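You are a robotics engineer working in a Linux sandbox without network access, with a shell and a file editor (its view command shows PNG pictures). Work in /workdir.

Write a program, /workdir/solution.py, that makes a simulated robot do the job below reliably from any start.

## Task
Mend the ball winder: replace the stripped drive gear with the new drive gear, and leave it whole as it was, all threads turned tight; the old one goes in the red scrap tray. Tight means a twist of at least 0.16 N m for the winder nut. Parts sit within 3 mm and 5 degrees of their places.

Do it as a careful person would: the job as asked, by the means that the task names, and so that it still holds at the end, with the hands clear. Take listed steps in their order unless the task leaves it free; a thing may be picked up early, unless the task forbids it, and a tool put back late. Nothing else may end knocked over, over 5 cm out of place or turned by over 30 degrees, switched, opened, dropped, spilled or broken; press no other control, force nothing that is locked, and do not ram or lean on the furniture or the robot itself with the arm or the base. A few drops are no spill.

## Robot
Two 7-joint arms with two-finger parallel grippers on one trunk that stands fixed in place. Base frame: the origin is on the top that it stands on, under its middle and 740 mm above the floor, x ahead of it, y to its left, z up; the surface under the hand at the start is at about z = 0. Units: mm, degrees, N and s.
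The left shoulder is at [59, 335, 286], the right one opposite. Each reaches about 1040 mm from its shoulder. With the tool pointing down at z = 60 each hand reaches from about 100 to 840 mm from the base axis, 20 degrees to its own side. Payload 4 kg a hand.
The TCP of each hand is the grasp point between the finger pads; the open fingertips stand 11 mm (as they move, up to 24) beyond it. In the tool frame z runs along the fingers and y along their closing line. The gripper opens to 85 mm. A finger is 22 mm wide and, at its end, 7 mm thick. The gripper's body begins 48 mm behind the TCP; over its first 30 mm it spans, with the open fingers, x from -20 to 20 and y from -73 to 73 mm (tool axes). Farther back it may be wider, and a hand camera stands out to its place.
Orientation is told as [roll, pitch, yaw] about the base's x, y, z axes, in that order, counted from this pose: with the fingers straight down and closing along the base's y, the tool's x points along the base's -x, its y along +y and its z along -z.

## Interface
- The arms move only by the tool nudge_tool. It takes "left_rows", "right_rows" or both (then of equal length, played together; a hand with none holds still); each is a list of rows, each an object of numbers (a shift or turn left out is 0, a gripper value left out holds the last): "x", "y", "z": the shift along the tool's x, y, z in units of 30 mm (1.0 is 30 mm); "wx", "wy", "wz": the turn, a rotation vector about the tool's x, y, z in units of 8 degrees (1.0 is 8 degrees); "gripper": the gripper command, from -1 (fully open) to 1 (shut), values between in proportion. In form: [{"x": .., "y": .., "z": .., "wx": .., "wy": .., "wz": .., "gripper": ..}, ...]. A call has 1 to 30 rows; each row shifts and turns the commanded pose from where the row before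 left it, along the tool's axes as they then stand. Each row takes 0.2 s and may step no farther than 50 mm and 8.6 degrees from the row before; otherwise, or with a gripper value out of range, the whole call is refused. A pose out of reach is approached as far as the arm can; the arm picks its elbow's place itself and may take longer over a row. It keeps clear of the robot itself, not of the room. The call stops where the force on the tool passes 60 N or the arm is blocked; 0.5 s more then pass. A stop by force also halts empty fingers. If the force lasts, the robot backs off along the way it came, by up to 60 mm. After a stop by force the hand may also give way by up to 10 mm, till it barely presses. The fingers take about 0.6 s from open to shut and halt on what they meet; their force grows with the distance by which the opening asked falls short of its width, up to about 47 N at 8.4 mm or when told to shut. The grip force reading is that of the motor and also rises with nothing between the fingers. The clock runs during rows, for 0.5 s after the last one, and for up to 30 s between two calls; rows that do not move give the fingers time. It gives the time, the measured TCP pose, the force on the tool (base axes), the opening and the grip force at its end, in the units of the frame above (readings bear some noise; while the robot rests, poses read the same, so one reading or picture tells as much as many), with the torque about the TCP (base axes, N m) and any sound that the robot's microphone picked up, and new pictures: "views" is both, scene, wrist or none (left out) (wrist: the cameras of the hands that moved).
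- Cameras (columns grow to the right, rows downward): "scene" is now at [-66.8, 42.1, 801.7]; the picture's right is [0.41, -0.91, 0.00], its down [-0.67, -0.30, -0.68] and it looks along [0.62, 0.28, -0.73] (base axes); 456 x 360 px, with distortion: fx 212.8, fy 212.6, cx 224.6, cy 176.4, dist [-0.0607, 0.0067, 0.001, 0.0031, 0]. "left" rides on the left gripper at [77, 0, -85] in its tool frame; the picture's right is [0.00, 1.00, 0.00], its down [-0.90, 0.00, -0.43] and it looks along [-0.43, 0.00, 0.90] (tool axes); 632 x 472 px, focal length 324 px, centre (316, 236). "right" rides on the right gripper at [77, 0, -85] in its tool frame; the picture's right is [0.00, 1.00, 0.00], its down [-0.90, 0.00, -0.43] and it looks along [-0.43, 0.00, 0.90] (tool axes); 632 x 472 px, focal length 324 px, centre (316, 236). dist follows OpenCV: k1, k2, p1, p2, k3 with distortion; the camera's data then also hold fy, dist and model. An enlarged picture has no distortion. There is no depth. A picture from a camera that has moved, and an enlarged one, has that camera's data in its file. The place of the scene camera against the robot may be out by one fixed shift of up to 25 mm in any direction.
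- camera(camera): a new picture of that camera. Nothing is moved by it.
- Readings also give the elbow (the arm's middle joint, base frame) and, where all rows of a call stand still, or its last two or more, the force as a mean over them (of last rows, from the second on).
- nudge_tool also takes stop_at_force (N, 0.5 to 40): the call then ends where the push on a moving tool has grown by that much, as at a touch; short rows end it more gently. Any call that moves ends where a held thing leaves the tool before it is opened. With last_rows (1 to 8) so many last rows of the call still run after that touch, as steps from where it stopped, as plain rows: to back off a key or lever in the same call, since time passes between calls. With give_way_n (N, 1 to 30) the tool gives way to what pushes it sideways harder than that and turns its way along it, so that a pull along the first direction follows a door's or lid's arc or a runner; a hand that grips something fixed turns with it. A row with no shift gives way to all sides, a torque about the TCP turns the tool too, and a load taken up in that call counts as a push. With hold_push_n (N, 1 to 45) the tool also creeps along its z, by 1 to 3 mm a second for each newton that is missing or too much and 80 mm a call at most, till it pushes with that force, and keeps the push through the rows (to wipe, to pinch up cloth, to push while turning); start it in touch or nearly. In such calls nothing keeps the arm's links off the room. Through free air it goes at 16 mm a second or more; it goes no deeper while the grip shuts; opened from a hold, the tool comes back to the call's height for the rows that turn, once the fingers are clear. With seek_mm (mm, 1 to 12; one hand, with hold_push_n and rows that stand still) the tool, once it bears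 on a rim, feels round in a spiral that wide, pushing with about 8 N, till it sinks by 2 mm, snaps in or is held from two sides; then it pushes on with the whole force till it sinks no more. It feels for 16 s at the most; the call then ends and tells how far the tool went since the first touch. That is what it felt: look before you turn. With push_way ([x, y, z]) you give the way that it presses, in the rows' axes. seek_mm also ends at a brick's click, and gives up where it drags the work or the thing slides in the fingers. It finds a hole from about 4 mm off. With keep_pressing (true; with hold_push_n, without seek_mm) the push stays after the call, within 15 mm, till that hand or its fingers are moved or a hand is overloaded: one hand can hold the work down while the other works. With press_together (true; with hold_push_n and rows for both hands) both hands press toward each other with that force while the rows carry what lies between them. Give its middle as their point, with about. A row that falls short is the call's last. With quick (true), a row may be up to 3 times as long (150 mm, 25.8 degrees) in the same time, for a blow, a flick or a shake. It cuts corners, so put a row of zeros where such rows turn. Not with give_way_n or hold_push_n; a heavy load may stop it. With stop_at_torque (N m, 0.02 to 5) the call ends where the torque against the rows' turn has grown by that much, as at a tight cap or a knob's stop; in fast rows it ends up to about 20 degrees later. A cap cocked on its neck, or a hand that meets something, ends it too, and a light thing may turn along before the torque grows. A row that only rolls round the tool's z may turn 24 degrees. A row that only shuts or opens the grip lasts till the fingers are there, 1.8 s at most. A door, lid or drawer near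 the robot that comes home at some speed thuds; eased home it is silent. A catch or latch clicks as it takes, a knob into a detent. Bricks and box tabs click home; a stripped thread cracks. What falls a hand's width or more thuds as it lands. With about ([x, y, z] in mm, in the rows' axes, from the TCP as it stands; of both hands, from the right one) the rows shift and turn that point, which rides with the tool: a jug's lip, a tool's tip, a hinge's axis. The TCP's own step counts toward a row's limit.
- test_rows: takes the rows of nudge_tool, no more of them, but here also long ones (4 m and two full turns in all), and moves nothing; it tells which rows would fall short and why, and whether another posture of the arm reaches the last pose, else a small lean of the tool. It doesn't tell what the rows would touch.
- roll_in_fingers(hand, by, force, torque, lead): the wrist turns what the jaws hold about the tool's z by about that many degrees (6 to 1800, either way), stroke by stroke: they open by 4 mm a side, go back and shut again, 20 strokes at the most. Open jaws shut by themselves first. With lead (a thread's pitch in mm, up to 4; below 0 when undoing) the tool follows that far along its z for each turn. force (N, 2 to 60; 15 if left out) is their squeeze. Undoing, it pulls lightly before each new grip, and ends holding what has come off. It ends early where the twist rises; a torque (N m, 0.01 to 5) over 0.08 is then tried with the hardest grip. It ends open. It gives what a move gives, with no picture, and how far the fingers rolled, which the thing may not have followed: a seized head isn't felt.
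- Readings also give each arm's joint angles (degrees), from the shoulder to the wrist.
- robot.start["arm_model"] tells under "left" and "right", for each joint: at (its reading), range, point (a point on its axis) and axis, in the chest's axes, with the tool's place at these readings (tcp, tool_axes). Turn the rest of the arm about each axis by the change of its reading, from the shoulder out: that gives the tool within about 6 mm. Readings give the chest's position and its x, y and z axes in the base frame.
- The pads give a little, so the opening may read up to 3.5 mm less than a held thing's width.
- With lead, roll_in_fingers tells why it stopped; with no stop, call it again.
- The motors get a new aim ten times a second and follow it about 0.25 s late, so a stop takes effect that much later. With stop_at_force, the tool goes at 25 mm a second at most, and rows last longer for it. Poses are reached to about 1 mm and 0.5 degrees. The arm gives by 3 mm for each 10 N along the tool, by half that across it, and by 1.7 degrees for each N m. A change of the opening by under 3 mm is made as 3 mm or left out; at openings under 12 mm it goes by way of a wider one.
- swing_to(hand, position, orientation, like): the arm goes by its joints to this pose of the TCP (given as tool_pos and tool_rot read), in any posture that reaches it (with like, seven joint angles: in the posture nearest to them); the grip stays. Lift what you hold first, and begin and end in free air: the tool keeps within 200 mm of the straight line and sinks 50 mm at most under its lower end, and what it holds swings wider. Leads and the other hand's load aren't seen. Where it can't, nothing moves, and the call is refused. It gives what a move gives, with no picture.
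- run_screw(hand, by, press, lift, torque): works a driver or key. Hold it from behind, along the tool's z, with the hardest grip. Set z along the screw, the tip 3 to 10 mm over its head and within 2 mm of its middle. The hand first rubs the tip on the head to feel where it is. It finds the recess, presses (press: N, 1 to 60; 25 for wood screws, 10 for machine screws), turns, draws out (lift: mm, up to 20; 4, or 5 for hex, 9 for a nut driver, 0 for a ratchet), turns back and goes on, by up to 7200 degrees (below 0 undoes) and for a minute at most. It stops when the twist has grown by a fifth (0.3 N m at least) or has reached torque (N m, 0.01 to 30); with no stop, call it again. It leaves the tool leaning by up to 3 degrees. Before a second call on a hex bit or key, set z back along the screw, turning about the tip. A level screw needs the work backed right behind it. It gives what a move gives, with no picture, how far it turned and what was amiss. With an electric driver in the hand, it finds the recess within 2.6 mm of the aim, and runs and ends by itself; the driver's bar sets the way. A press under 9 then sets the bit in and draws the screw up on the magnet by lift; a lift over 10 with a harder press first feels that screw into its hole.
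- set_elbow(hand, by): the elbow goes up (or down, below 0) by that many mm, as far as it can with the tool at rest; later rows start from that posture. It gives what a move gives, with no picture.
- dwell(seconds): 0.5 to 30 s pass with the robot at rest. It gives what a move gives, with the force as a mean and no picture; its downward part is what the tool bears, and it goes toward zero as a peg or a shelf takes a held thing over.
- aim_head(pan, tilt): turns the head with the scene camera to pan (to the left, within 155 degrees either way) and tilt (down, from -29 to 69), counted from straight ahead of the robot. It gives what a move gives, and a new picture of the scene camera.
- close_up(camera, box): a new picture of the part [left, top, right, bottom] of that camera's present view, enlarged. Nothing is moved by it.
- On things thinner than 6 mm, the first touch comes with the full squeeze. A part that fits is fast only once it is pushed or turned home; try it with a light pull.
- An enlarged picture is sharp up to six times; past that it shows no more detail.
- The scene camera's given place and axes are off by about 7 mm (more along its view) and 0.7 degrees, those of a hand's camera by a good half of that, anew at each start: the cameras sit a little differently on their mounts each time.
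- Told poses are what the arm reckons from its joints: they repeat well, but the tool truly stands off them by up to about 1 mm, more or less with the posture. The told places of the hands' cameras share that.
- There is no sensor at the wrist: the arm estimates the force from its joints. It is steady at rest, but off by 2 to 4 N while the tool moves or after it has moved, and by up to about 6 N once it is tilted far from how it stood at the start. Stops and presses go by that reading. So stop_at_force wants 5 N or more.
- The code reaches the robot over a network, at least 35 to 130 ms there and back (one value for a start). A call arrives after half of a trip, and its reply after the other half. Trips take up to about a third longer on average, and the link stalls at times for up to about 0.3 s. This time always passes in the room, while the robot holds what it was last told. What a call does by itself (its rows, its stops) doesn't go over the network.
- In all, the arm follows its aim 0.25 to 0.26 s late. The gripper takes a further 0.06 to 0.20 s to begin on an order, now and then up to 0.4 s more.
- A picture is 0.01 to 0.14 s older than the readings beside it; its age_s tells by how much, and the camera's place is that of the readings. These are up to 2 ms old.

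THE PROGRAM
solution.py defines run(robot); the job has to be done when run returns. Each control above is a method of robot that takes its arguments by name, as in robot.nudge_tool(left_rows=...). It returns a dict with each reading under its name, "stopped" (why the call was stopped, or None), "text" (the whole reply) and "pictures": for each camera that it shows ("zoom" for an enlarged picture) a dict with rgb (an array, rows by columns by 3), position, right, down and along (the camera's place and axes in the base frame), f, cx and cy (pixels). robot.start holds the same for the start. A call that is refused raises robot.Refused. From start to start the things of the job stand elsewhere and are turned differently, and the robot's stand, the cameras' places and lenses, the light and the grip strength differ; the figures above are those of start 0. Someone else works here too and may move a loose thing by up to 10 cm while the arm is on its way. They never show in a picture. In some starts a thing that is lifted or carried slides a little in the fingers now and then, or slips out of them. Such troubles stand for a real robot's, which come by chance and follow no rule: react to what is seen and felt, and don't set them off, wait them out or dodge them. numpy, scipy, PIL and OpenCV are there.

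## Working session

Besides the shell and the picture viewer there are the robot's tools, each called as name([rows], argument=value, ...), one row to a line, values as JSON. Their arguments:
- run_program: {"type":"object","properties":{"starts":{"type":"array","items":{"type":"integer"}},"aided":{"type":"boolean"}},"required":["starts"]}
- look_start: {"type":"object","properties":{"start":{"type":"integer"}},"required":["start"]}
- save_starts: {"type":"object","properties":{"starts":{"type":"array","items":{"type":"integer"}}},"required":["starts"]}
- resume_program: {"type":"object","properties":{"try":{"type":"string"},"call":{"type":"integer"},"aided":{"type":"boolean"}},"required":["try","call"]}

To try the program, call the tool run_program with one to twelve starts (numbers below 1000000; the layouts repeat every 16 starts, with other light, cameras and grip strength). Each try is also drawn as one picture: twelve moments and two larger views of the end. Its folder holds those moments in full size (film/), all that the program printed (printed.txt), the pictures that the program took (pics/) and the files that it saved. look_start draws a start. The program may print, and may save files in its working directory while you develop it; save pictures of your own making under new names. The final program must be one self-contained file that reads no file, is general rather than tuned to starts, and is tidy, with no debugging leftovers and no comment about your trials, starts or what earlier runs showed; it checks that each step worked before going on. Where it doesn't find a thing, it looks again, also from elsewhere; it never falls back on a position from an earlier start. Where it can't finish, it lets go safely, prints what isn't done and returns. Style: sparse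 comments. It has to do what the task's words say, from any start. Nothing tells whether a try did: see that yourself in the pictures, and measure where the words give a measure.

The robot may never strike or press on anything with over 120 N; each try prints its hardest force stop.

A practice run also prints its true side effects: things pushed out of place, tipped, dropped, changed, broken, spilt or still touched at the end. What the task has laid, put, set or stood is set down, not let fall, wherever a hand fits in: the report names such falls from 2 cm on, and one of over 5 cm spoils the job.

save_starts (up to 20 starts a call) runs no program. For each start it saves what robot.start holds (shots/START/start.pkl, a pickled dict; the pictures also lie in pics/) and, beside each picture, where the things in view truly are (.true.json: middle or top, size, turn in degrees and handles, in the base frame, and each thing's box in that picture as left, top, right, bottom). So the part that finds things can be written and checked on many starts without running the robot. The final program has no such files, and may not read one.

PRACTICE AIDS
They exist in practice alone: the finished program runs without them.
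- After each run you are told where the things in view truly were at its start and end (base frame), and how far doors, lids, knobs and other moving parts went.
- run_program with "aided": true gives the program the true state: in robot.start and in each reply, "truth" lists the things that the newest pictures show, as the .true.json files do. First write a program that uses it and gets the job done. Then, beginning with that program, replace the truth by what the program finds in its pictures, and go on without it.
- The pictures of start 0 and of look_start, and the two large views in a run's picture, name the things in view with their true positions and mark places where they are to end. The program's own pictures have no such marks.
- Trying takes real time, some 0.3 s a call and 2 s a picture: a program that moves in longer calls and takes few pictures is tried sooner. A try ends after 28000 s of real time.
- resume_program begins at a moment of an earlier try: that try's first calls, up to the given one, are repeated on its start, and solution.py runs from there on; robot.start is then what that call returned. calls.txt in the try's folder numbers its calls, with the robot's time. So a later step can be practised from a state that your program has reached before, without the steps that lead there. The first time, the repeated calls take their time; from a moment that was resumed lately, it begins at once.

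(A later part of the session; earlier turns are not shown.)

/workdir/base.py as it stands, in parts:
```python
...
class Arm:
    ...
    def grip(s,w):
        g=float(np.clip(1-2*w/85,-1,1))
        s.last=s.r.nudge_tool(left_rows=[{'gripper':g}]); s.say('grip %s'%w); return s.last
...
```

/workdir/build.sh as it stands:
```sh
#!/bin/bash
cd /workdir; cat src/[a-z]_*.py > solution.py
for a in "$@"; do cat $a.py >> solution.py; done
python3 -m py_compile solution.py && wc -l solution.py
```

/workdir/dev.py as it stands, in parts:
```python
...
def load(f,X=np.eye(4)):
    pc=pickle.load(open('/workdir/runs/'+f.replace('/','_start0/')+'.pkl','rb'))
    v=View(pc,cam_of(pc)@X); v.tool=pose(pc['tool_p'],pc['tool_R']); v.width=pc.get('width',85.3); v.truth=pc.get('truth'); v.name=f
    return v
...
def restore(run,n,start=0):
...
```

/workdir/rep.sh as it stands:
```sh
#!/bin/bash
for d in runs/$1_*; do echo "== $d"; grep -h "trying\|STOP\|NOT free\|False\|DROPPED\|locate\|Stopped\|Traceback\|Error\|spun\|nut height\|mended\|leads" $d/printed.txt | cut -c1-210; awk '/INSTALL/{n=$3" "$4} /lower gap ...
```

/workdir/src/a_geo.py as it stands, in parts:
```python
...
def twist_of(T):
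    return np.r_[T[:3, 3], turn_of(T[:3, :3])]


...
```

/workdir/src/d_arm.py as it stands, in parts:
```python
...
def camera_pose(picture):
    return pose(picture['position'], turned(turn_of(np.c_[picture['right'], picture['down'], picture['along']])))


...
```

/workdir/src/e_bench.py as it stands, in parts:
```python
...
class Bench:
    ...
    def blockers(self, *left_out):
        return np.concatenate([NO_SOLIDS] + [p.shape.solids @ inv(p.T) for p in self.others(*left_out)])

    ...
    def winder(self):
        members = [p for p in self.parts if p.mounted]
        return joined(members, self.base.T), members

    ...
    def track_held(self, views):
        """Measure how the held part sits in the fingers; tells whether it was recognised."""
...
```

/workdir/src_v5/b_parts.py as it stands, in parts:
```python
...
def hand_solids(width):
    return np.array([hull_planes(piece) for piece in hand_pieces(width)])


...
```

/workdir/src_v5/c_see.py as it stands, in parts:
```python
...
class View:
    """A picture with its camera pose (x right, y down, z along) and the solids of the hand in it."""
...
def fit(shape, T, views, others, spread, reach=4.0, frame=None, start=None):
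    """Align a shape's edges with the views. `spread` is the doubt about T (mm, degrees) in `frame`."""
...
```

run_program(starts=[105,115], aided=true)

```text
start 105: the program ran to its end; ended at 598 s after 307 calls; force stops 0; side effects: none; picture: runs/038_start105/film.png
truly, at the start (base frame, mm): new drive gear middle [911.0, 661.0, 34.0], turned 80.0 degrees; winder bridge middle [693.0, 453.0, 57.0], turned -135.0 degrees; winder crank middle [656.0, 415.0, 88.0], turned -135.0 degrees; winder bobbin middle [742.0, 502.0, 103.0], turned -135.0 degrees; winder nut middle [672.0, 431.0, 86.0], turned -135.0 degrees; stripped drive gear middle [672.0, 431.0, 54.0], turned -135.0 degrees; red scrap tray top [488.0, 247.0, 15.0], turned 45.0 degrees; winder board middle [651.0, 495.0, 11.0], turned -135.0 degrees; ball winder base middle [693.0, 453.0, 70.0], turned -135.0 degrees; scrap tray middle [488.0, 247.0, 22.0], turned -135.0 degrees
truly, at the end (base frame, mm): new drive gear middle [672.0, 431.0, 54.0], turned 46.0 degrees; winder bridge middle [693.0, 452.0, 57.0], turned -135.0 degrees; winder crank middle [657.0, 415.0, 88.0], turned -134.0 degrees; winder bobbin middle [743.0, 502.0, 103.0], turned -135.0 degrees; winder nut middle [672.0, 431.0, 86.0], turned -47.0 degrees; stripped drive gear middle [488.0, 248.0, 38.0], turned -135.0 degrees; red scrap tray top [488.0, 247.0, 15.0], turned 45.0 degrees; winder board middle [651.0, 495.0, 11.0], turned -135.0 degrees; ball winder base middle [693.0, 452.0, 70.0], turned -135.0 degrees; scrap tray middle [488.0, 247.0, 22.0], turned -135.0 degrees
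                                                                                                                                                                                                                                                                                                                                                                                                                                                                                                                                                                                                                                                                                                                                                                                                                                                                                                                                                                                                                                                                                                                                                                                                                                                                                                                                                                                                                                                                                                                                                                                                                                                                                                                                                                                                                                                                                                                                                                                                                                                                                                                                                                                                                                                                                                                                                                                                                                                                                                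                                                                                                  .

start 115: the program ran to its end; ended at 601 s after 311 calls; force stops 0; side effects: none; picture: runs/038_start115/film.png
truly, at the start (base frame, mm): new drive gear middle [918.0, 651.0, 34.0], turned 142.0 degrees; winder bridge middle [693.0, 453.0, 57.0], turned -135.0 degrees; winder crank middle [656.0, 415.0, 88.0], turned -135.0 degrees; winder bobbin middle [742.0, 502.0, 103.0], turned -135.0 degrees; winder nut middle [672.0, 431.0, 86.0], turned -135.0 degrees; stripped drive gear middle [672.0, 431.0, 54.0], turned -135.0 degrees; red scrap tray top [488.0, 247.0, 15.0], turned 45.0 degrees; scrap tray middle [488.0, 247.0, 22.0], turned -135.0 degrees; winder board middle [651.0, 495.0, 11.0], turned -135.0 degrees; ball winder base middle [693.0, 453.0, 70.0], turned -135.0 degrees
truly, at the end (base frame, mm): new drive gear middle [671.0, 431.0, 54.0], turned 135.0 degrees; winder bridge middle [692.0, 452.0, 57.0], turned -135.0 degrees; winder crank middle [655.0, 415.0, 88.0], turned -135.0 degrees; winder bobbin middle [742.0, 502.0, 103.0], turned -135.0 degrees; winder nut middle [671.0, 431.0, 86.0], turned -45.0 degrees; stripped drive gear middle [488.0, 248.0, 38.0], turned -135.0 degrees; red scrap tray top [488.0, 247.0, 15.0], turned 45.0 degrees; winder board middle [650.0, 495.0, 11.0], turned -135.0 degrees; ball winder base middle [693.0, 452.0, 70.0], turned -135.0 degrees; scrap tray middle [488.0, 247.0, 22.0], turned -135.0 degrees
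                                                                                                                                                                                                                                                                                                                                                                                                                                                                                                                                                                                                                                                                                                                                                                                                                                                                                                                                                                                                                                                                                                                                                                                                                                                                                                                                                                                                                                                                                                                                                                                                                                                                                                                                                                                                                                                                                                                                                                                                                                                                                                                                                                                                                                                                                                                                                                                                                                                                                                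                                                                                                  .
```

```bash
cd /workdir && for s in 105 115; do echo == $s; grep "calibrate" runs/038_start$s/printed.txt | tail -1; awk '/PUT_ON bridge/{p=1} /PUT_ON crank/{p=0} p' runs/038_start$s/printed.txt | cut -c1-200; done; ./rep.sh 038 | grep miss
```

```text
== 105
  30.3    calibrate 4 [-1.95 -0.74  3.7  -0.06 -0.31  0.2 ] [694.36 451.73  10.11   0.     0.    44.93]
 323.3 PUT_ON bridge 
 323.3 PICK bridge 
 323.3    plan bridge lean 0 w 42 slants 0 0 rolls 37 35 end [ 0.3  -0.19 39.87 -0.01 -0.03  0.32]
 329.6 LOOK L27 [-250.5   150.53   64.29] roll 37 slack 368 cpu 15.4
 329.6    conv bridge True score 0.75 seen 381 paint 0.91 share 0.86 [-250.16  150.02   -0.73   -0.      0.09   -0.21]
 329.6    measure bridge True [-250.16  150.02   -0.73   -0.      0.09   -0.21] ERR [ 0.42 -1.44 -1.62] yaw -0.3 tilt 0
 331.9       moved True to z 29.7 err [0.17 0.4  0.1 ] 0.33 F [-0.6, 0.1, 0.2]
 332.9       moved True to z 23.7 err [ 0.67 -0.3   0.1 ] 0.40 F [-0.3, -0.4, 1.5]
 335.9       moved True to z 36.3 err [-0.1 -0.5 -0.3] 0.14 F [0.2, 0.0, -0.4]
 335.9 INSTALL bridge 
 341.9 LOOK L28 [  0.5   -0.54 116.89] roll 35 slack 74 cpu 15.6
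 341.9    held bridge True 0.75 change [-0.13 -0.31 -0.04] [-0.37  0.25 -0.3 ] ERR [ 0.04 -1.22 -1.73] yaw 0.3 tilt 0
 341.9    winder 0.88 335 [-0.78  0.06 -0.52  0.03  0.06  0.16]
 344.6       moved True to z 83.7 err [ 0.28 -0.08  0.08] 0.37 F [0.0, 0.0, -1.4]
 345.4       moved True to z 80.2 err [ 0.08  0.22 -0.52] 0.18 F [-0.5, 0.1, -1.2]
 347.1    lower gap -1.0 F [-0.1, -0.1, -2.2] lateral [-0.42  0.5 ]
 348.7    lower gap -0.1 F [-0.2, 0.5, 1.4] lateral [-0.01 -0.01]
 348.7    release width 42.0
 352.5 LOOK L29 [ -0.35  -0.26 105.79] roll 35 slack 78 cpu 15.8
 352.5    winder 0.80 1142 [-0.68  0.14 -0.67  0.02  0.    0.17]
 352.5    conv bridge True score 0.88 seen 375 paint 0.97 share 0.84 [-0.42  0.14 39.5   0.08  0.02  0.18]
 352.5    measure bridge True [-0.42  0.14 39.5   0.08  0.02  0.18] ERR [ 0.36 -1.02 -1.4 ] yaw 0.1 tilt 0
== 115
  28.9    calibrate 4 [ 1.64  2.36 -4.87  0.08  0.33  0.02] [693.32 452.71  11.08   0.     0.    45.08]
 325.3 PUT_ON bridge 
 325.3 PICK bridge 
 325.3    plan bridge lean 0 w 42 slants 0 0 rolls 37 35 end [-0.34  0.03 40.31  0.   -0.    0.05]
 330.7 LOOK L28 [-250.41  149.4    64.12] roll 37 slack 369 cpu 15.7
 330.7    conv bridge True score 0.75 seen 352 paint 0.93 share 0.85 [-250.32  149.91   -0.56   -0.01    0.15   -0.1 ]
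 330.7    measure bridge True [-250.32  149.91   -0.56   -0.01    0.15   -0.1 ] ERR [-0.18 -0.76 -0.48] yaw -0.0 tilt 0
 333.1       moved True to z 29.9 err [0.05 0.33 0.15] 0.32 F [-1.7, 0.2, -1.0]
 334.1       moved True to z 23.9 err [-0.05  0.23 -0.15] 0.46 F [-1.7, 0.1, -0.1]
 336.6       moved True to z 36.1 err [-0.4 -1.  -0.4] 0.10 F [-0.7, 0.9, -2.1]
 336.6 INSTALL bridge 
 342.5 LOOK L29 [  0.9    1.35 117.62] roll 35 slack 76 cpu 16.0
 342.5    held bridge True 0.76 change [-0.06 -0.07 -0.2 ] [-0.1   0.11 -0.12] ERR [-0.38  0.06  0.13] yaw -0.4 tilt 0
 342.5    winder 0.87 325 [-0.61 -0.23 -0.08 -0.01  0.07  0.06]
 343.6       moved True to z 117.6 err [ 0.68  0.27 -0.7 ] 0.43 F [-0.4, 0.1, -1.2]
 346.0       moved True to z 84.0 err [ 0.38 -1.03 -0.36] 0.16 F [-0.7, -0.4, -2.0]
 346.9       moved True to z 80.5 err [0.08 0.17 0.84] 0.46 F [-1.3, 0.3, -1.8]
 348.7    lower gap -1.3 F [-0.7, -0.1, -1.0] lateral [ 0.45 -0.23]
 350.4    lower gap -0.2 F [-0.7, -0.2, 1.6] lateral [-0.06  0.3 ]
 350.4    release width 42.0
 354.2 LOOK L30 [  0.13   0.99 105.42] roll 34 slack 78 cpu 16.2
 354.2    winder 0.73 1078 [-0.34  0.1  -0.1  -0.    0.02 -0.02]
 354.2    conv bridge True score 0.83 seen 346 paint 0.96 share 0.84 [-0.42  0.14 39.86 -0.65 -0.01 -0.05]
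 354.2    measure bridge True [-0.42  0.14 39.86 -0.65 -0.01 -0.05] ERR [ 0.3   0.48 -0.06] yaw 0.0 tilt 0
```

```bash
cd /workdir && python3 - <<'E'
import cv2,numpy as np
ims=[cv2.imread('runs/035_start105/pics/%d_left.png'%n) for n in (201,208,215,271,288,295)]
for i,n in zip(ims,(201,208,215,271,288,295)): cv2.putText(i,str(n),(5,20),0,.7,(0,255,255),2)
cv2.imwrite('/tmp/m.png',np.vstack([np.hstack(ims[:3]),np.hstack(ims[3:])]))
E
```

```text
(no output)
```

View /tmp/m.png

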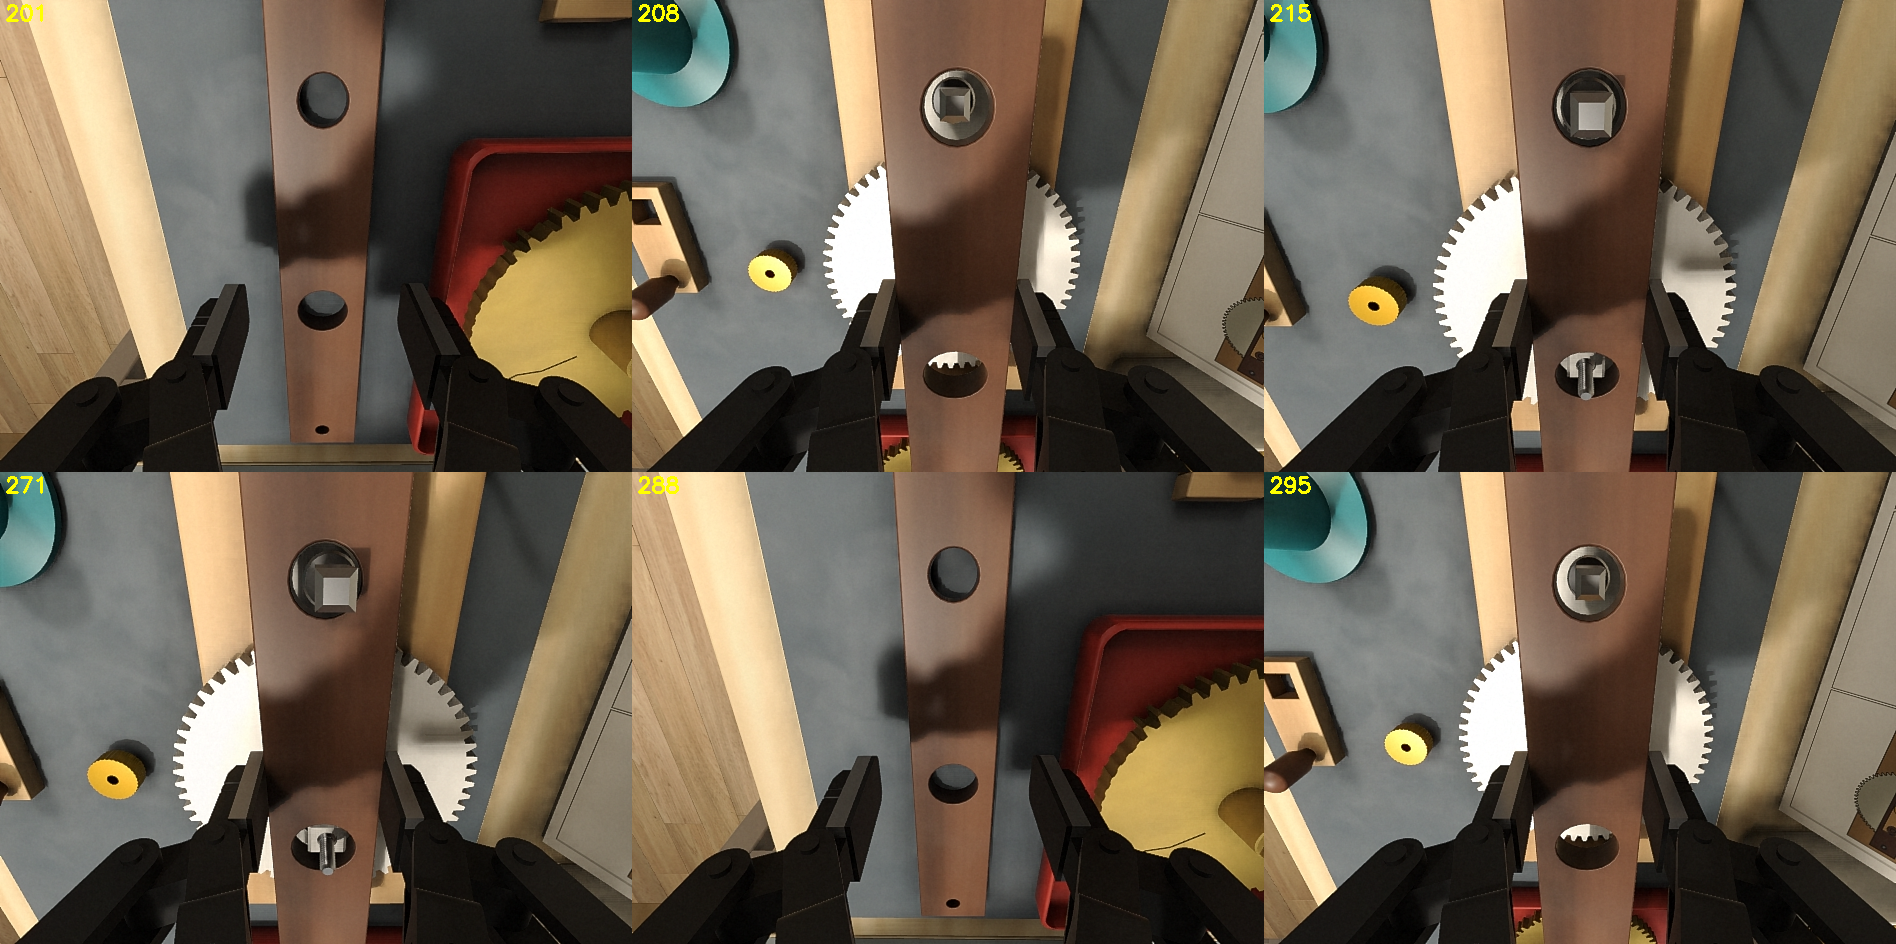

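```bash
cd /workdir && cat > /tmp/t4.py <<'E'
exec(open('/workdir/dev.py').read())
for s,L in ((105,28),(115,29)):
  j,b,views=restore('038_start%d'%s,L,s%16)
  calls=[l.split() for l in open('/workdir/runs/035_start%d/calls.txt'%s)]
  p=b.bridge; g0=b.grip.copy()
  print('start',s)
  for f in sorted(glob.glob('/workdir/runs/035_start%d/pics/*_left.png'%s)):
    n=int(os.path.basename(f)[:3])
    if not 190<n<330: continue
    c=json.load(open(f[:-3]+'json'))
    pic=dict(rgb=cv2.imread(f)[:,:,::-1],f=views[0].f,cx=views[0].centre[0]+.5,cy=views[0].centre[1]+.5)
    cam=camera_pose(c); tool=cam@inv(j.arm.mount)
    w=j.W(tool)
    if abs(w[0])>10 or abs(w[1])>10 or w[2]>125: continue
    v=View(pic,cam@b.correction,hand_solids(42)[:-1]@inv(tool))
    j.arm.pose=tool; b.grip=g0.copy(); p.T=tool@b.grip
    ok=b.track_held([v]); 
    shape,members=b.winder()
    f=fit(shape,b.home,[v],b.blockers(*members),(3,3,1,.3,.3,1),4)
    print(n,'tool',w[:3],'ok',ok,'bridge',j.W(p.T),'winder',j.W(f.T),'%.2f %.0f'%(f.score,f.seen),'rel',twist_of(inv(f.T)@p.T))
E
python3 /tmp/t4.py
```

```text
start 105
208 tool [ -1.47   1.24 116.8 ] ok True bridge [-2.54  0.16 92.49  0.07  0.45  0.48] winder [-2.69  0.87 -0.38 -0.45  0.19  0.14] 0.68 332 rel [-0.15 -1.44 92.86  0.52  0.26  0.34]
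215 tool [-1.01  1.83 83.93] ok True bridge [-1.99  0.69 59.64  0.03  0.06  0.49] winder [-2.54  0.97 -0.48 -0.12  0.13  0.03] 0.64 498 rel [ 0.41 -0.4  60.13  0.16 -0.07  0.46]
221 tool [-3.22  2.03 81.54] ok True bridge [-4.25  0.91 57.25  0.04  0.05  0.01] winder [-2.66  0.91 -0.35 -0.14  0.12  0.02] 0.65 513 rel [-1.72 -0.14 57.6   0.19 -0.07 -0.01]
227 tool [-0.43  1.5  82.2 ] ok True bridge [-1.29  0.57 57.87  0.48 -0.15 -0.01] winder [-2.53  0.82 -0.45 -0.12  0.12  0.04] 0.66 501 rel [ 1.11 -0.38 58.32  0.61 -0.28 -0.05]
233 tool [-1.89  1.12 82.76] ok True bridge [-2.91 -0.   58.45  0.06  0.14 -0.04] winder [-2.81  0.95 -0.38 -0.14  0.12  0.02] 0.65 510 rel [-0.22 -1.1  58.83  0.2   0.03 -0.06]
239 tool [-1.14  3.34 82.57] ok True bridge [-2.14  2.23 58.26  0.05  0.14 -0.03] winder [-2.62  0.87 -0.47 -0.1   0.11  0.01] 0.63 505 rel [ 0.36  1.25 58.74  0.16  0.03 -0.04]
245 tool [-3.43  1.59 82.78] ok True bridge [-4.39  0.65 58.45  0.45  0.11 -0.08] winder [-2.6   0.87 -0.52 -0.12  0.1   0.02] 0.65 506 rel [-1.9  -0.34 58.97  0.57  0.01 -0.1 ]
252 tool [ 1.46  1.65 82.39] ok True bridge [ 0.32  0.53 58.12  0.07  0.24 -0.08] winder [-2.68  0.83 -0.22 -0.12  0.1   0.04] 0.64 505 rel [ 2.9  -0.43 58.34  0.2   0.14 -0.12]
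258 tool [-0.12  0.95 82.5 ] ok True bridge [-1.23 -0.17 58.25  0.12  0.18 -0.06] winder [-2.6   0.93 -0.43 -0.11  0.12  0.02] 0.65 510 rel [ 1.24 -1.21 58.68  0.24  0.06 -0.08]
264 tool [-2.91  3.27 83.73] ok True bridge [-3.99  2.13 59.47  0.02  0.21  0.47] winder [-2.68  0.73 -0.27 -0.14  0.13  0.03] 0.64 502 rel [-1.45  1.25 59.75  0.16  0.08  0.44]
271 tool [-0.43  3.84 82.92] ok True bridge [-1.57  2.71 58.72  0.08  0.23  0.45] winder [-2.54  0.88 -0.54 -0.12  0.12  0.01] 0.64 495 rel [ 0.84  1.71 59.26  0.2   0.11  0.44]
295 tool [  1.04   2.3  117.79] ok True bridge [-0.47  1.33 93.48  0.25  0.45  0.53] winder [-2.52  0.84 -0.46 -0.48  0.2   0.12] 0.66 331 rel [ 1.73 -0.3  93.95  0.74  0.25  0.4 ]
305 tool [ -0.72   1.66 105.42] ok False bridge [-0.93  1.82 80.4   0.63  0.04 -0.02] winder [-2.5   1.05 -0.44 -0.37  0.15  0.07] 0.69 356 rel [ 1.36  0.24 80.85  1.   -0.11 -0.09]
start 115
213 tool [  1.49  -0.72 116.52] ok True bridge [ 0.65 -1.12 91.96  0.22  0.24  0.26] winder [-0.76 -0.93  0.16  0.2   0.23  0.03] 0.83 328 rel [ 1.03  0.13 91.8   0.02  0.01  0.24]
222 tool [ 0.12  0.19 88.65] ok True bridge [-0.68 -0.28 64.08  0.02  0.15  0.14] winder [-0.78 -0.97 -0.1   0.1   0.07  0.06] 0.80 457 rel [ 0.03  0.8  64.18 -0.07  0.08  0.09]
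228 tool [-1.15 -1.2  84.55] ok True bridge [-1.96 -1.67 60.01  0.03  0.05  0.12] winder [-0.58 -1.18 -0.04  0.1   0.04  0.04] 0.81 469 rel [-1.42 -0.39 60.05 -0.08  0.    0.08]
235 tool [ 1.32 -0.43 84.12] ok True bridge [ 0.51 -0.74 59.61  0.4   0.04  0.09] winder [-0.64 -1.18  0.    0.12  0.07  0.05] 0.81 473 rel [ 1.08  0.56 59.61  0.28 -0.02  0.04]
243 tool [-0.01 -1.51 89.56] ok True bridge [-0.77 -1.88 65.04  0.26  0.16  0.08] winder [-0.77 -1.5   0.18  0.08  0.07  0.13] 0.86 452 rel [-0.09 -0.29 64.86  0.17  0.09 -0.05]
249 tool [ 0.28  0.59 82.88] ok True bridge [-0.52  0.18 58.39  0.17  0.15 -0.02] winder [-0.82 -1.34  0.13  0.08  0.08  0.11] 0.85 486 rel [ 0.23  1.6  58.26  0.09  0.07 -0.14]
256 tool [-2.1  -1.7  84.74] ok True bridge [-2.7  -2.15 60.22  0.07 -0.28 -0.02] winder [-0.68 -1.45  0.02  0.07  0.07  0.13] 0.86 480 rel [-2.11 -0.63 60.2   0.   -0.35 -0.15]
262 tool [ 2.48 -1.36 84.04] ok True bridge [ 1.67 -1.76 59.54  0.19  0.06 -0.02] winder [-0.68 -1.34  0.17  0.07  0.07  0.09] 0.86 471 rel [ 2.27 -0.36 59.37  0.12 -0.02 -0.11]
267 tool [ 1.16 -2.58 83.52] ok True bridge [ 0.29 -2.98 59.07  0.2   0.16 -0.01] winder [-0.81 -1.39  0.13  0.08  0.07  0.11] 0.87 479 rel [ 1.02 -1.5  58.93  0.12  0.08 -0.12]
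273 tool [-1.21  0.7  83.49] ok True bridge [-2.08  0.3  59.07  0.19  0.09 -0.06] winder [-1.04 -1.35  0.31  0.12  0.11  0.12] 0.76 485 rel [-1.15  1.77 58.75  0.06 -0.02 -0.18]
280 tool [ 1.54  0.76 83.59] ok True bridge [ 0.73  0.36 59.14  0.19 -0.03 -0.04] winder [-0.86 -1.36  0.12  0.14  0.11  0.12] 0.76 476 rel [ 1.48  1.86 59.02  0.06 -0.14 -0.16]
305 tool [  0.73  -1.02 117.27] ok True bridge [-0.43 -1.3  93.13  0.45  0.24  0.13] winder [-1.08 -1.31  0.05  0.23  0.15  0.1 ] 0.81 325 rel [ 0.41  0.37 93.08  0.22  0.08  0.03]
314 tool [  0.3   -1.66 105.35] ok True bridge [-2.23 -2.43 65.61  0.34  7.97 -0.99] winder [-0.99 -1.24  0.13  0.14  0.12  0.13] 0.77 446 rel [-1.39 -1.03 65.48  0.21  7.84 -1.13]
```

```bash
cd /workdir && sed -n 200,240p runs/035_start105/calls.txt | tr '\n' ';'; echo; sed -n 290,306p runs/035_start105/calls.txt | tr '\n' ';'; echo; sed -n 210,250p runs/035_start115/calls.txt | tr '\n' ';'; ls runs/035_start105; cat mkres.sh res.py
```

```text
200 361.3 s nudge_tool;201 363.1 s nudge_tool;202 364.4 s nudge_tool;203 365.5 s dwell;204 365.6 s camera;205 366.6 s nudge_tool;206 367.5 s nudge_tool;207 369.3 s nudge_tool;208 370.6 s nudge_tool;209 371.7 s dwell;210 371.8 s camera;211 372.8 s nudge_tool;212 373.6 s nudge_tool;213 375.6 s nudge_tool;214 376.9 s nudge_tool;215 378.0 s dwell;216 378.1 s camera;217 379.1 s nudge_tool;218 379.9 s nudge_tool;219 381.5 s nudge_tool;220 382.8 s nudge_tool;221 383.9 s dwell;222 384.0 s camera;223 385.0 s nudge_tool;224 385.8 s nudge_tool;225 387.4 s nudge_tool;226 388.7 s nudge_tool;227 389.8 s dwell;228 389.9 s camera;229 391.0 s nudge_tool;230 391.8 s nudge_tool;231 393.4 s nudge_tool;232 394.7 s nudge_tool;233 395.8 s dwell;234 395.9 s camera;235 396.9 s nudge_tool;236 397.7 s nudge_tool;237 399.4 s nudge_tool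;238 400.6 s nudge_tool;239 402.8 s nudge_tool;240 407.5 s nudge_tool;
290 470.1 s nudge_tool;291 471.3 s dwell;292 471.4 s camera;293 471.6 s close_up;294 474.4 s nudge_tool;295 475.7 s nudge_tool;296 476.8 s dwell;297 477.0 s camera;298 477.1 s close_up;299 479.2 s nudge_tool;300 480.4 s nudge_tool;301 481.6 s nudge_tool;302 482.8 s nudge_tool;303 485.9 s nudge_tool;304 487.0 s dwell;305 487.1 s camera;306 487.3 s close_up;
210 378.0 s nudge_tool;211 379.3 s nudge_tool;212 380.4 s dwell;213 380.6 s camera;214 381.7 s nudge_tool;215 382.6 s nudge_tool;216 384.2 s nudge_tool;217 385.5 s nudge_tool;218 386.6 s dwell;219 386.9 s camera;220 388.0 s nudge_tool;221 388.9 s nudge_tool;222 390.5 s nudge_tool;223 391.7 s nudge_tool;224 392.9 s dwell;225 393.0 s camera;226 394.0 s nudge_tool;227 395.8 s nudge_tool;228 397.1 s nudge_tool;229 398.2 s dwell;230 398.4 s camera;231 399.3 s nudge_tool;232 400.2 s nudge_tool;233 402.0 s nudge_tool;234 403.2 s nudge_tool;235 404.4 s dwell;236 404.5 s camera;237 405.6 s nudge_tool;238 406.4 s nudge_tool;239 408.1 s nudge_tool;240 409.3 s nudge_tool;241 410.4 s dwell;242 410.6 s camera;243 411.5 s nudge_tool;244 413.1 s nudge_tool;245 415.0 s nudge_tool;246 416.4 s nudge_tool;247 419.2 s nudge_tool;248 423.9 s nudge_tool;249 425.1 s dwell;250 425.2 s camera;calls.txt
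film
film.png
pics
printed.txt
solution.py
#!/bin/bash
cd /workdir; ./build.sh dbg; sed "s/RUN/$1/; s/LNUM/L$2/; s/TODO/$3/" res.py >> solution.py; python3 -m py_compile solution.py

# ======== practice only: go on from a logged state
def run(robot):
    class F: start=_pk.load(open('/workdir/shots/%d/start.pkl'%int('RUN'.split('start')[1]),'rb'))
    job=Job(F); job.robot=job.arm.robot=robot; job.arm.take(robot.start); b=job.bench
    d=_pk.load(open('/workdir/runs/RUN/LNUM.pkl','rb'))
    for p in b.parts: p.T,p.mounted,p.seat=d['parts'][p.name]
    b.home,b.correction,b.light=d['home'],d['correction'],Light(*d['light'])
    try:
        TODO
        job.withdraw()
    except Exception: _tb.print_exc(file=__import__('sys').stdout)
    _flush(); print(' '*2600+'.')
```

```bash
cd /workdir && sed -n 185,204p runs/035_start105/calls.txt | tr '\n' ';'; ./mkres.sh 038_start105 028 "b.held=b.bridge; b.grip=d['grip']; job.arm.holding=True; print('at',_W(job.arm.pose)); job.install(b.bridge, job.seat(b.bridge)); return" && sed -i "s/int('038_start105'.split('start')\[1\])/105%16/" solution.py && tail -12 solution.py; ls shots
```

```text
185 346.5 s nudge_tool;186 347.6 s dwell;187 347.7 s camera;188 348.9 s nudge_tool;189 349.7 s nudge_tool;190 351.5 s nudge_tool;191 352.8 s nudge_tool;192 353.9 s dwell;193 354.1 s camera;194 355.0 s nudge_tool;195 356.8 s nudge_tool;196 358.0 s nudge_tool;197 359.2 s dwell;198 359.3 s camera;199 360.2 s nudge_tool;200 361.3 s nudge_tool;201 363.1 s nudge_tool;202 364.4 s nudge_tool;203 365.5 s dwell;204 365.6 s camera;1866 solution.py
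# ======== practice only: go on from a logged state
def run(robot):
    class F: start=_pk.load(open('/workdir/shots/%d/start.pkl'%105%16,'rb'))
    job=Job(F); job.robot=job.arm.robot=robot; job.arm.take(robot.start); b=job.bench
    d=_pk.load(open('/workdir/runs/038_start105/L028.pkl','rb'))
    for p in b.parts: p.T,p.mounted,p.seat=d['parts'][p.name]
    b.home,b.correction,b.light=d['home'],d['correction'],Light(*d['light'])
    try:
        b.held=b.bridge; b.grip=d['grip']; job.arm.holding=True; print('at',_W(job.arm.pose)); job.install(b.bridge, job.seat(b.bridge)); return
        job.withdraw()
    except Exception: _tb.print_exc(file=__import__('sys').stdout)
    _flush(); print(' '*2600+'.')
0
1
10
11
12
13
14
15
2
3
4
5
6
7
8
9
```

```bash
cd /workdir && sed -i "s/%105%16/%9/" solution.py && sed -n 168,187p runs/035_start105/calls.txt | tr '\n' ';'
```

```text
168 321.9 s camera;169 324.0 s nudge_tool;170 325.0 s nudge_tool;171 326.7 s nudge_tool;172 328.0 s nudge_tool;173 332.7 s nudge_tool;174 333.8 s dwell;175 333.9 s camera;176 336.5 s nudge_tool;177 337.3 s nudge_tool;178 338.9 s nudge_tool;179 340.2 s nudge_tool;180 341.3 s dwell;181 341.4 s camera;182 342.4 s nudge_tool;183 343.4 s nudge_tool;184 345.2 s nudge_tool;185 346.5 s nudge_tool;186 347.6 s dwell;187 347.7 s camera;
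```

resume_program(try="035_start105", call=191, aided=true)

```text
start 105: the program ran to its end; ended at 367 s after 9 calls; force stops 0; side effects: none; picture: runs/039_start105/film.png
truly, at the start (base frame, mm): new drive gear middle [911.0, 661.0, 34.0], turned 80.0 degrees; winder bridge middle [693.0, 453.0, 57.0], turned -135.0 degrees; winder crank middle [656.0, 415.0, 88.0], turned -135.0 degrees; winder bobbin middle [742.0, 502.0, 103.0], turned -135.0 degrees; winder nut middle [672.0, 431.0, 86.0], turned -135.0 degrees; stripped drive gear middle [672.0, 431.0, 54.0], turned -135.0 degrees; red scrap tray top [488.0, 247.0, 15.0], turned 45.0 degrees; winder board middle [651.0, 495.0, 11.0], turned -135.0 degrees; ball winder base middle [693.0, 453.0, 70.0], turned -135.0 degrees; scrap tray middle [488.0, 247.0, 22.0], turned -135.0 degrees
truly, at the end (base frame, mm): new drive gear middle [672.0, 431.0, 54.0], turned 45.0 degrees; winder bridge middle [693.0, 453.0, 57.0], turned -135.0 degrees; winder crank middle [545.0, 574.0, 34.0], turned -135.0 degrees; winder bobbin middle [657.0, 629.0, 49.0], turned -135.0 degrees; winder nut middle [581.0, 510.0, 19.0], turned -31.0 degrees; stripped drive gear middle [488.0, 247.0, 38.0], turned -135.0 degrees; red scrap tray top [488.0, 247.0, 15.0], turned 45.0 degrees; ball winder base middle [693.0, 452.0, 70.0], turned -135.0 degrees; winder board middle [651.0, 495.0, 11.0], turned -135.0 degrees; winder leaflet middle [945.0, 345.0, 133.0], turned -134.0 degrees; scrap tray middle [488.0, 247.0, 22.0], turned -135.0 degrees; yellow baby jumper middle [681.0, 84.0, 29.0], its own corners (two of the hem, then the upper outer ends) [[702.0, 163.0, 6.0], [649.0,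 -41.0, 9.0], [738.0, 69.0, 8.0], [731.0, 74.0, 5.0]], the middle of its top edge [747.0, 98.0, 19.0], 21% lying open; finishing basket middle [672.0, 71.0, 40.0], turned -135.0 degrees
at [   0.01   -0.05   82.19 -179.9    -0.11   -1.1 ]
 352.8 INSTALL bridge 
 356.7 LOOK L1 [  0.15   0.09 118.29] roll 35 slack 79 cpu 0.9
 356.7    held bridge True 0.78 change [-0.24 -0.23  0.11] [-0.78  1.1  -0.72] ERR [-1.37 -2.26 -0.91] yaw 0.3 tilt 0
 356.7    winder 0.58 329 [-2.06 -0.91 -0.16 -0.1   0.08 -0.12]
 359.8       moved True to z 83.6 err [ 0.24 -0.59  0.54] 0.25 F [0.5, -0.8, -0.5]
 360.8       moved True to z 80.1 err [ 0.24  0.21 -0.46] 0.34 F [0.8, -0.7, 0.4]
 362.5    lower gap -0.7 F [-0.4, -0.4, -0.1] lateral [-0.51 -0.26]
 364.1    lower gap -0.4 F [-0.3, -0.4, 3.2] lateral [0.04 0.4 ]
 364.1    release width 42.0
```

```bash
cd /workdir && cat > solution.py <<'E'
def run(robot):
    print(robot.start['text'][:900])
    r = robot.dwell(seconds=1.0)
    print(r['text'][:500])
    r = robot.camera(camera='left')
    t = r.get('truth'); t = t['things'] if isinstance(t, dict) else t
    for x in t or []:
        if any(k in x['name'] for k in ('bridge', 'new drive', 'base')):
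            print({k: x.get(k) for k in ('name', 'centre', 'yaw', 'tilt')})
    robot.close_up(camera='left', box=[230, 40, 420, 182])
    robot.close_up(camera='left', box=[230, 310, 420, 452])
E
```

```text
(no output)
```

resume_program(try="035_start105", call=178, aided=true)

```text
start 105: the program ran to its end; ended at 341 s after 4 calls; force stops 0; side effects: bw bridge is still touched; picture: runs/040_start105/film.png
truly, at the start (base frame, mm): new drive gear middle [911.0, 661.0, 34.0], turned 80.0 degrees; winder bridge middle [693.0, 453.0, 57.0], turned -135.0 degrees; winder crank middle [656.0, 415.0, 88.0], turned -135.0 degrees; winder bobbin middle [742.0, 502.0, 103.0], turned -135.0 degrees; winder nut middle [672.0, 431.0, 86.0], turned -135.0 degrees; stripped drive gear middle [672.0, 431.0, 54.0], turned -135.0 degrees; red scrap tray top [488.0, 247.0, 15.0], turned 45.0 degrees; winder board middle [651.0, 495.0, 11.0], turned -135.0 degrees; ball winder base middle [693.0, 453.0, 70.0], turned -135.0 degrees; scrap tray middle [488.0, 247.0, 22.0], turned -135.0 degrees
truly, at the end (base frame, mm): new drive gear middle [672.0, 431.0, 54.0], turned 45.0 degrees; winder bridge middle [694.0, 453.0, 71.0], turned -135.0 degrees; winder crank middle [545.0, 574.0, 34.0], turned -135.0 degrees; winder bobbin middle [657.0, 629.0, 49.0], turned -135.0 degrees; winder nut middle [581.0, 510.0, 19.0], turned -31.0 degrees; stripped drive gear middle [488.0, 247.0, 38.0], turned -135.0 degrees; red scrap tray top [488.0, 247.0, 15.0], turned 45.0 degrees; ball winder base middle [693.0, 452.0, 70.0], turned -135.0 degrees; winder board middle [651.0, 495.0, 11.0], turned -135.0 degrees; winder leaflet middle [945.0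, 345.0, 133.0], turned -134.0 degrees; scrap tray middle [488.0, 247.0, 22.0], turned -135.0 degrees; yellow baby jumper middle [681.0, 84.0, 29.0], its own corners (two of the hem, then the upper outer ends) [[702.0, 163.0, 6.0], [649.0, -41.0, 9.0], [738.0, 69.0, 8.0], [731.0, 74.0, 5.0]], the middle of its top edge [747.0, 98.0, 19.0], 21% lying open; finishing basket middle [672.0, 71.0, 40.0], turned -135.0 degrees
time: 338.9
left_tool_pos: [694.4, 451.7, 87.9]
left_tool_rot: [0.5, 0.2, -134.5]
left_ft_force: [-0.1, 0.0, 6.2]
left_ft_torque: [-0.04, -0.09, 0.08]
left_grip_width: 42.0
left_grip_force: 36.6
left_joint angles: [4.7, 60.8, 41.3, 56.3, -37.2, 73.7, -15.3]
left_elbow: [428.9, 307.0, 487.0]
right_tool_pos: [364.5, -257.5, 244.6]
right_tool_rot: [0.1, -0.2, 0.0]
right_ft_force: [-0.6, 0.6, 0.2]
right_ft_torque: [-0.1, -0.08, 0.08]
right_grip_width: 85.2
right_grip_force: 0.1
right_joint angles: [-106.0, -42.1, -74.3, 112.3, -40.7, 83.4, -137.6]
right_elbow: [130.0, -51.7, 594.0]
left joints allow a turn about the tool's z of: [230.0, -170.0]
chest position: [-0.1, 0.0, 285.8]
chest axes: [[1.0, 0.0, 0.0001], [0.0, 1.0, 0.0001], [-0.0001, -0.0001, 1.0]]
head pan, tilt: [15.4, 46.0]
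time: 340.6
left_tool_pos: [694.4, 451.6, 87.9]
left_tool_rot: [0.5, 0.2, -134.5]
left_ft_force: [-0.1, -0.1, 6.0]
left_mean force: [-0.14, -0.08, 6.09]
left_ft_torque: [-0.03, -0.08, 0.06]
left_grip_width: 42.0
left_grip_force: 36.3
left_joint angles: [4.7, 60.8, 41.3, 56.3, -37.2, 73.7, -15.3]
left_elbow: [428.9, 307.0, 487.0]
right_tool_pos: [364.5, -257.5, 244.6]
right_tool_rot: [0.1, -0.2, 0.0]
right_ft_force: [-0.6, 0.6, 0.3]
right_mean force: [-0.56, 0.52, 0.27]
right_ft_torque: [-0.09, -
{'name': 'new drive gear', 'centre': [672.0, 431.0, 54.0], 'yaw': 45.0, 'tilt': 0}
{'name': 'winder bridge', 'centre': [694.0, 453.0, 71.0], 'yaw': -135.0, 'tilt': 0}
{'name': 'ball winder base', 'centre': [693.0, 452.0, 70.0], 'yaw': -135.0, 'tilt': 0}
```

```bash
cd /workdir; ls runs | tail -8; tail -14 runs/037_start114/solution.py; cat runs/037_start114/printed.txt | cut -c1-200 | head -30; sed -n 150,185p runs/035_start114/calls.txt | tr '\n' ';'; head -3 runs/037_start114/calls.txt
```

```text
036_start105
036_start114
036_start115
037_start114
038_start105
038_start115
039_start105
040_start105
    arm=Arm(F); arm.robot=robot; arm.take(robot.start)
    def J(tag): r=arm.reply; print(tag,r['time'],r['left_tool_pos'],r['left_ft_force'],(r['stopped'] or '')[:30])
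    J('start'); print(arm.reply['left_joint angles'])
    top=arm.pose; goal=shifted(top,-UP*20)
    for step,force in ((3.5,11),(3.5,11),(2,11),(3.5,14),(5,12),(3.5,8)):
        print('--',step,force)
        for k in range(4):
            ok=arm.move(goal,step,stop_at_force=force); J(' down')
            if ok: break
        arm.rise(35); J(' up'); arm.move(top); arm.take(robot.dwell(seconds=.5)); J(' top')
    goal=shifted(top,-UP*32)
    for k in range(4):
        ok=arm.move(goal,3.5 if k==0 else 1.4,stop_at_force=11); J(' touch')
    print(arm.reply['text'][:900])
start 312.1 [486.3, 246.4, 78.2] [1.6, 0.6, -0.8] 
[17.2, 34.4, 9.6, 107.3, -9.5, 39.0, -1.6]
-- 3.5 11
 down 313.4 [487.2, 246.3, 77.1] [1.2, 1.0, -0.5] stopped in row 3 (left hand): 
 down 314.6 [486.9, 246.3, 77.2] [0.9, 0.7, -1.4] stopped in row 3 (left hand): 
 down 315.8 [487.2, 246.2, 77.1] [1.7, 0.8, 0.8] stopped in row 3 (left hand): 
 down 317.1 [486.9, 246.2, 77.1] [1.1, 0.5, -1.0] stopped in row 4 (left hand): 
 up 318.1 [486.0, 245.7, 112.4] [0.9, 1.4, -1.9] 
 top 319.9 [486.7, 246.4, 77.9] [1.3, 0.7, -1.3] 
-- 3.5 11
 down 321.1 [487.2, 246.6, 76.8] [1.7, 1.0, -0.6] stopped in row 3 (left hand): 
 down 322.4 [487.2, 246.6, 76.8] [1.0, 1.0, 0.5] stopped in row 3 (left hand): 
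 down 323.6 [487.5, 246.5, 76.8] [0.8, 0.4, 1.6] stopped in row 3 (left hand): 
 down 324.9 [487.1, 246.7, 76.8] [1.0, 0.6, 1.5] stopped in row 4 (left hand): 
 up 325.8 [486.3, 246.4, 112.1] [-0.2, 1.1, -2.2] 
 top 327.6 [486.4, 246.9, 78.5] [1.5, 0.5, -0.8] 
-- 2 11
 down 329.2 [486.8, 246.7, 77.1] [1.2, 0.4, -0.6] stopped in row 5 (left hand): 
 down 330.6 [487.6, 246.5, 77.0] [1.5, 0.1, 1.1] stopped in row 4 (left hand): 
 down 332.1 [487.1, 246.4, 77.1] [1.2, 0.3, -0.6] stopped in row 4 (left hand): 
 down 333.5 [487.5, 246.3, 77.0] [1.5, 0.2, 0.8] stopped in row 4 (left hand): 
 up 334.5 [486.1, 246.4, 112.2] [1.1, 1.4, -1.4] 
 top 336.3 [486.5, 246.8, 78.1] [0.3, -0.7, -1.3] 
-- 3.5 14
 down 337.7 [487.9, 246.1, 77.0] [-0.2, 0.2, 1.2] stopped in row 4 (left hand): 
 down 339.0 [486.8, 246.5, 76.8] [-0.4, -0.2, 1.5] stopped in row 4 (left hand): 
 down 340.5 [487.3, 246.4, 76.8] [-0.2, -0.1, 1.1] stopped in row 4 (left hand): 
 down 341.8 [487.6, 246.5, 76.9] [-0.6, -0.8, 2.6] stopped in row 4 (left hand): 
 up 342.8 [486.8, 246.2, 111.8] [0.5, 0.4, -2.0] 
 top 344.6 [486.8, 246.8, 78.4] [0.6, 0.7, -1.1] 
150 304.6 s nudge_tool;151 305.7 s dwell;152 305.7 s camera;153 307.2 s nudge_tool;154 308.5 s nudge_tool;155 309.2 s nudge_tool;156 310.2 s nudge_tool;157 310.9 s nudge_tool;158 312.0 s dwell;159 312.1 s camera;160 314.1 s nudge_tool;161 314.9 s nudge_tool;162 315.9 s nudge_tool;163 316.8 s nudge_tool;164 317.9 s dwell;165 318.0 s camera;166 319.9 s nudge_tool;167 320.7 s nudge_tool;168 321.6 s nudge_tool;169 322.4 s nudge_tool;170 323.5 s dwell;171 323.5 s camera;172 325.5 s nudge_tool;173 326.3 s nudge_tool;174 327.2 s nudge_tool;175 328.4 s nudge_tool;176 333.5 s nudge_tool;177 334.5 s nudge_tool;178 336.1 s nudge_tool;179 337.8 s nudge_tool;180 339.7 s nudge_tool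;181 341.4 s swing_to;1 1.2 s nudge_tool
2 6.8 s nudge_tool
3 7.9 s dwell
```

```bash
cd /workdir && ./mkres.sh 036_start114 031 "b.held=b.old; b.grip=d['grip']; job.arm.holding=True; job.bring(b.old, lambda: job.discard(b.old, b.flat(job.arm.pose@b.grip,4)), job.in_tray); print('DONE')" && sed -i "s/%int('036_start114'.split('start')\[1\])/%2/" solution.py && tail -11 solution.py | head -3
```

```text
1866 solution.py
def run(robot):
    class F: start=_pk.load(open('/workdir/shots/%d/start.pkl'%2,'rb'))
    job=Job(F); job.robot=job.arm.robot=robot; job.arm.take(robot.start); b=job.bench
```

resume_program(try="035_start114", call=150)

```text
start 114: the program ran to its end; ended at 322 s after 14 calls; force stops 0; side effects: none; picture: runs/041_start114/film.png
truly, at the start (base frame, mm): new drive gear middle [810.0, 699.0, 34.0], turned -29.0 degrees; winder bridge middle [693.0, 453.0, 57.0], turned -135.0 degrees; winder crank middle [656.0, 415.0, 88.0], turned -135.0 degrees; winder bobbin middle [742.0, 502.0, 103.0], turned -135.0 degrees; winder nut middle [672.0, 431.0, 86.0], turned -135.0 degrees; stripped drive gear middle [672.0, 431.0, 54.0], turned -135.0 degrees; red scrap tray top [488.0, 247.0, 15.0], turned 45.0 degrees; winder board middle [651.0, 495.0, 11.0], turned -135.0 degrees; ball winder base middle [693.0, 453.0, 70.0], turned -135.0 degrees; scrap tray middle [488.0, 247.0, 22.0], turned -135.0 degrees
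truly, at the end (base frame, mm): new drive gear middle [810.0, 699.0, 34.0], turned -29.0 degrees; winder bridge middle [408.0, 385.0, 17.0], turned -135.0 degrees; winder crank middle [545.0, 574.0, 34.0], turned -135.0 degrees; winder bobbin middle [658.0, 630.0, 49.0], turned -135.0 degrees; stripped drive gear middle [488.0, 246.0, 38.0], turned -131.0 degrees; red scrap tray top [488.0, 247.0, 15.0], turned 45.0 degrees; winder board middle [650.0, 495.0, 11.0], turned -135.0 degrees; ball winder base middle [692.0, 452.0, 70.0], turned -135.0 degrees; scrap tray middle [488.0, 247.0, 22.0], turned -135.0 degrees
                                                                                                                                                                                                                                                                                                                                                                                                                                                                                                                                                                                                                                                                                                                                                                                                                                                                                                                                                                                                                                                                                                                                                                                                                                                                                                                                                                                                                                                                                                                                                                                                                                                                                                                                                                                                                                           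                                                                                                                                                                                                                                                                                                                                                                                                                                                                                                                                                                                                                                                                                                                                                       .
```

```bash
cd /workdir && grep -v '^ *\.$' runs/041_start114/printed.txt | cut -c1-200; ./mkres.sh 036_start114 031 "b.held=b.old; b.grip=d['grip']; job.arm.holding=True; job.recover(b.old); print('RECOVERED', job.in_tray(b.old)); job.scrap(); print('DONE')" && sed -i "s/%int('036_start114'.split('start')\[1\])/%2/" solution.py
```

```text
 304.6 DISCARD stripped drive gear 
 306.9 LOOK L1 [-290.54   -0.14   67.21] roll 11 slack 294 cpu 0.8
 306.9    held stripped drive gear True 0.80 change [ 0.33  0.22 -2.31] [ 0.75  2.05 23.77] 
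 306.9    conv scrap tray True score 0.72 seen 507 paint 0.71 share 0.45 [-291.84   -2.96   -1.57    0.01    0.16   -0.07]
 306.9    measure scrap tray True [-291.84   -2.96   -1.57    0.01    0.16   -0.07] 
 309.5       moved True to z 67.2 err [-0.65  0.68  0.5 ] 0.30 F [1.1, 0.1, -1.4]
 310.7    lower gap 0.5 F [2.0, 1.9, 2.6] lateral [ 1.05 -1.34]
 310.7    release width 22.3
 314.4 LOOK L2 [-290.67   -1.41  106.31] roll 9 slack 281 cpu 2.6
 314.4    conv stripped drive gear True score 0.74 seen 559 paint 0.66 share 0.96 [-292.07   -3.58    2.5    -0.1     0.21    3.69]
 314.4    measure stripped drive gear True [-292.07   -3.58    2.5    -0.1     0.21    3.69] 
DONE
 314.4    release width 38.2
 317.4 REST from [19.0, 26.2, 11.1, 102.2, -5.9, 52.1, -2.9]
 322.2    rested [-13.6, 18.4, 1.1, 70.5, -0.4, 91.1, 0.9] time: 322.2 | left_tool_pos: [493.7, 438.8, 381.5] | left_tool_rot: [0.1, 0.0, -166.3] | left_ft_force: [1.0, 1.0, 0.5] | left_ft_torque: [-0
1866 solution.py
```

resume_program(try="035_start114", call=150)

```text
start 114: the program ran to its end; ended at 451 s after 67 calls; force stops 0; side effects: none; picture: runs/042_start114/film.png
truly, at the start (base frame, mm): new drive gear middle [810.0, 699.0, 34.0], turned -29.0 degrees; winder bridge middle [693.0, 453.0, 57.0], turned -135.0 degrees; winder crank middle [656.0, 415.0, 88.0], turned -135.0 degrees; winder bobbin middle [742.0, 502.0, 103.0], turned -135.0 degrees; winder nut middle [672.0, 431.0, 86.0], turned -135.0 degrees; stripped drive gear middle [672.0, 431.0, 54.0], turned -135.0 degrees; red scrap tray top [488.0, 247.0, 15.0], turned 45.0 degrees; winder board middle [651.0, 495.0, 11.0], turned -135.0 degrees; ball winder base middle [693.0, 453.0, 70.0], turned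 -135.0 degrees; scrap tray middle [488.0, 247.0, 22.0], turned -135.0 degrees
truly, at the end (base frame, mm): new drive gear middle [810.0, 699.0, 34.0], turned -29.0 degrees; winder bridge middle [408.0, 385.0, 17.0], turned -135.0 degrees; winder crank middle [545.0, 574.0, 34.0], turned -135.0 degrees; winder bobbin middle [658.0, 630.0, 49.0], turned -135.0 degrees; stripped drive gear middle [489.0, 247.0, 38.0], turned -126.0 degrees; red scrap tray top [488.0, 247.0, 15.0], turned 45.0 degrees; winder board middle [650.0, 495.0, 11.0], turned -135.0 degrees; ball winder base middle [692.0, 452.0, 70.0], turned -135.0 degrees; scrap tray middle [488.0, 247.0, 22.0], turned -135.0 degrees
                                                                                                                                                                                                                                                                                                                                                                                                                                                                                                                                                                                                                                                                                                                                                                                                                                                                                                                                                                                                                                                                                                                                                                                                                                                                                                                                                                                                                                                                                                                                                                                                                                                                                                                                                            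                                                                                                                                                                                                                                                                                                                                                                                                                                                                                                                                                                                                                                                                                                                                                                                                                                      .
```

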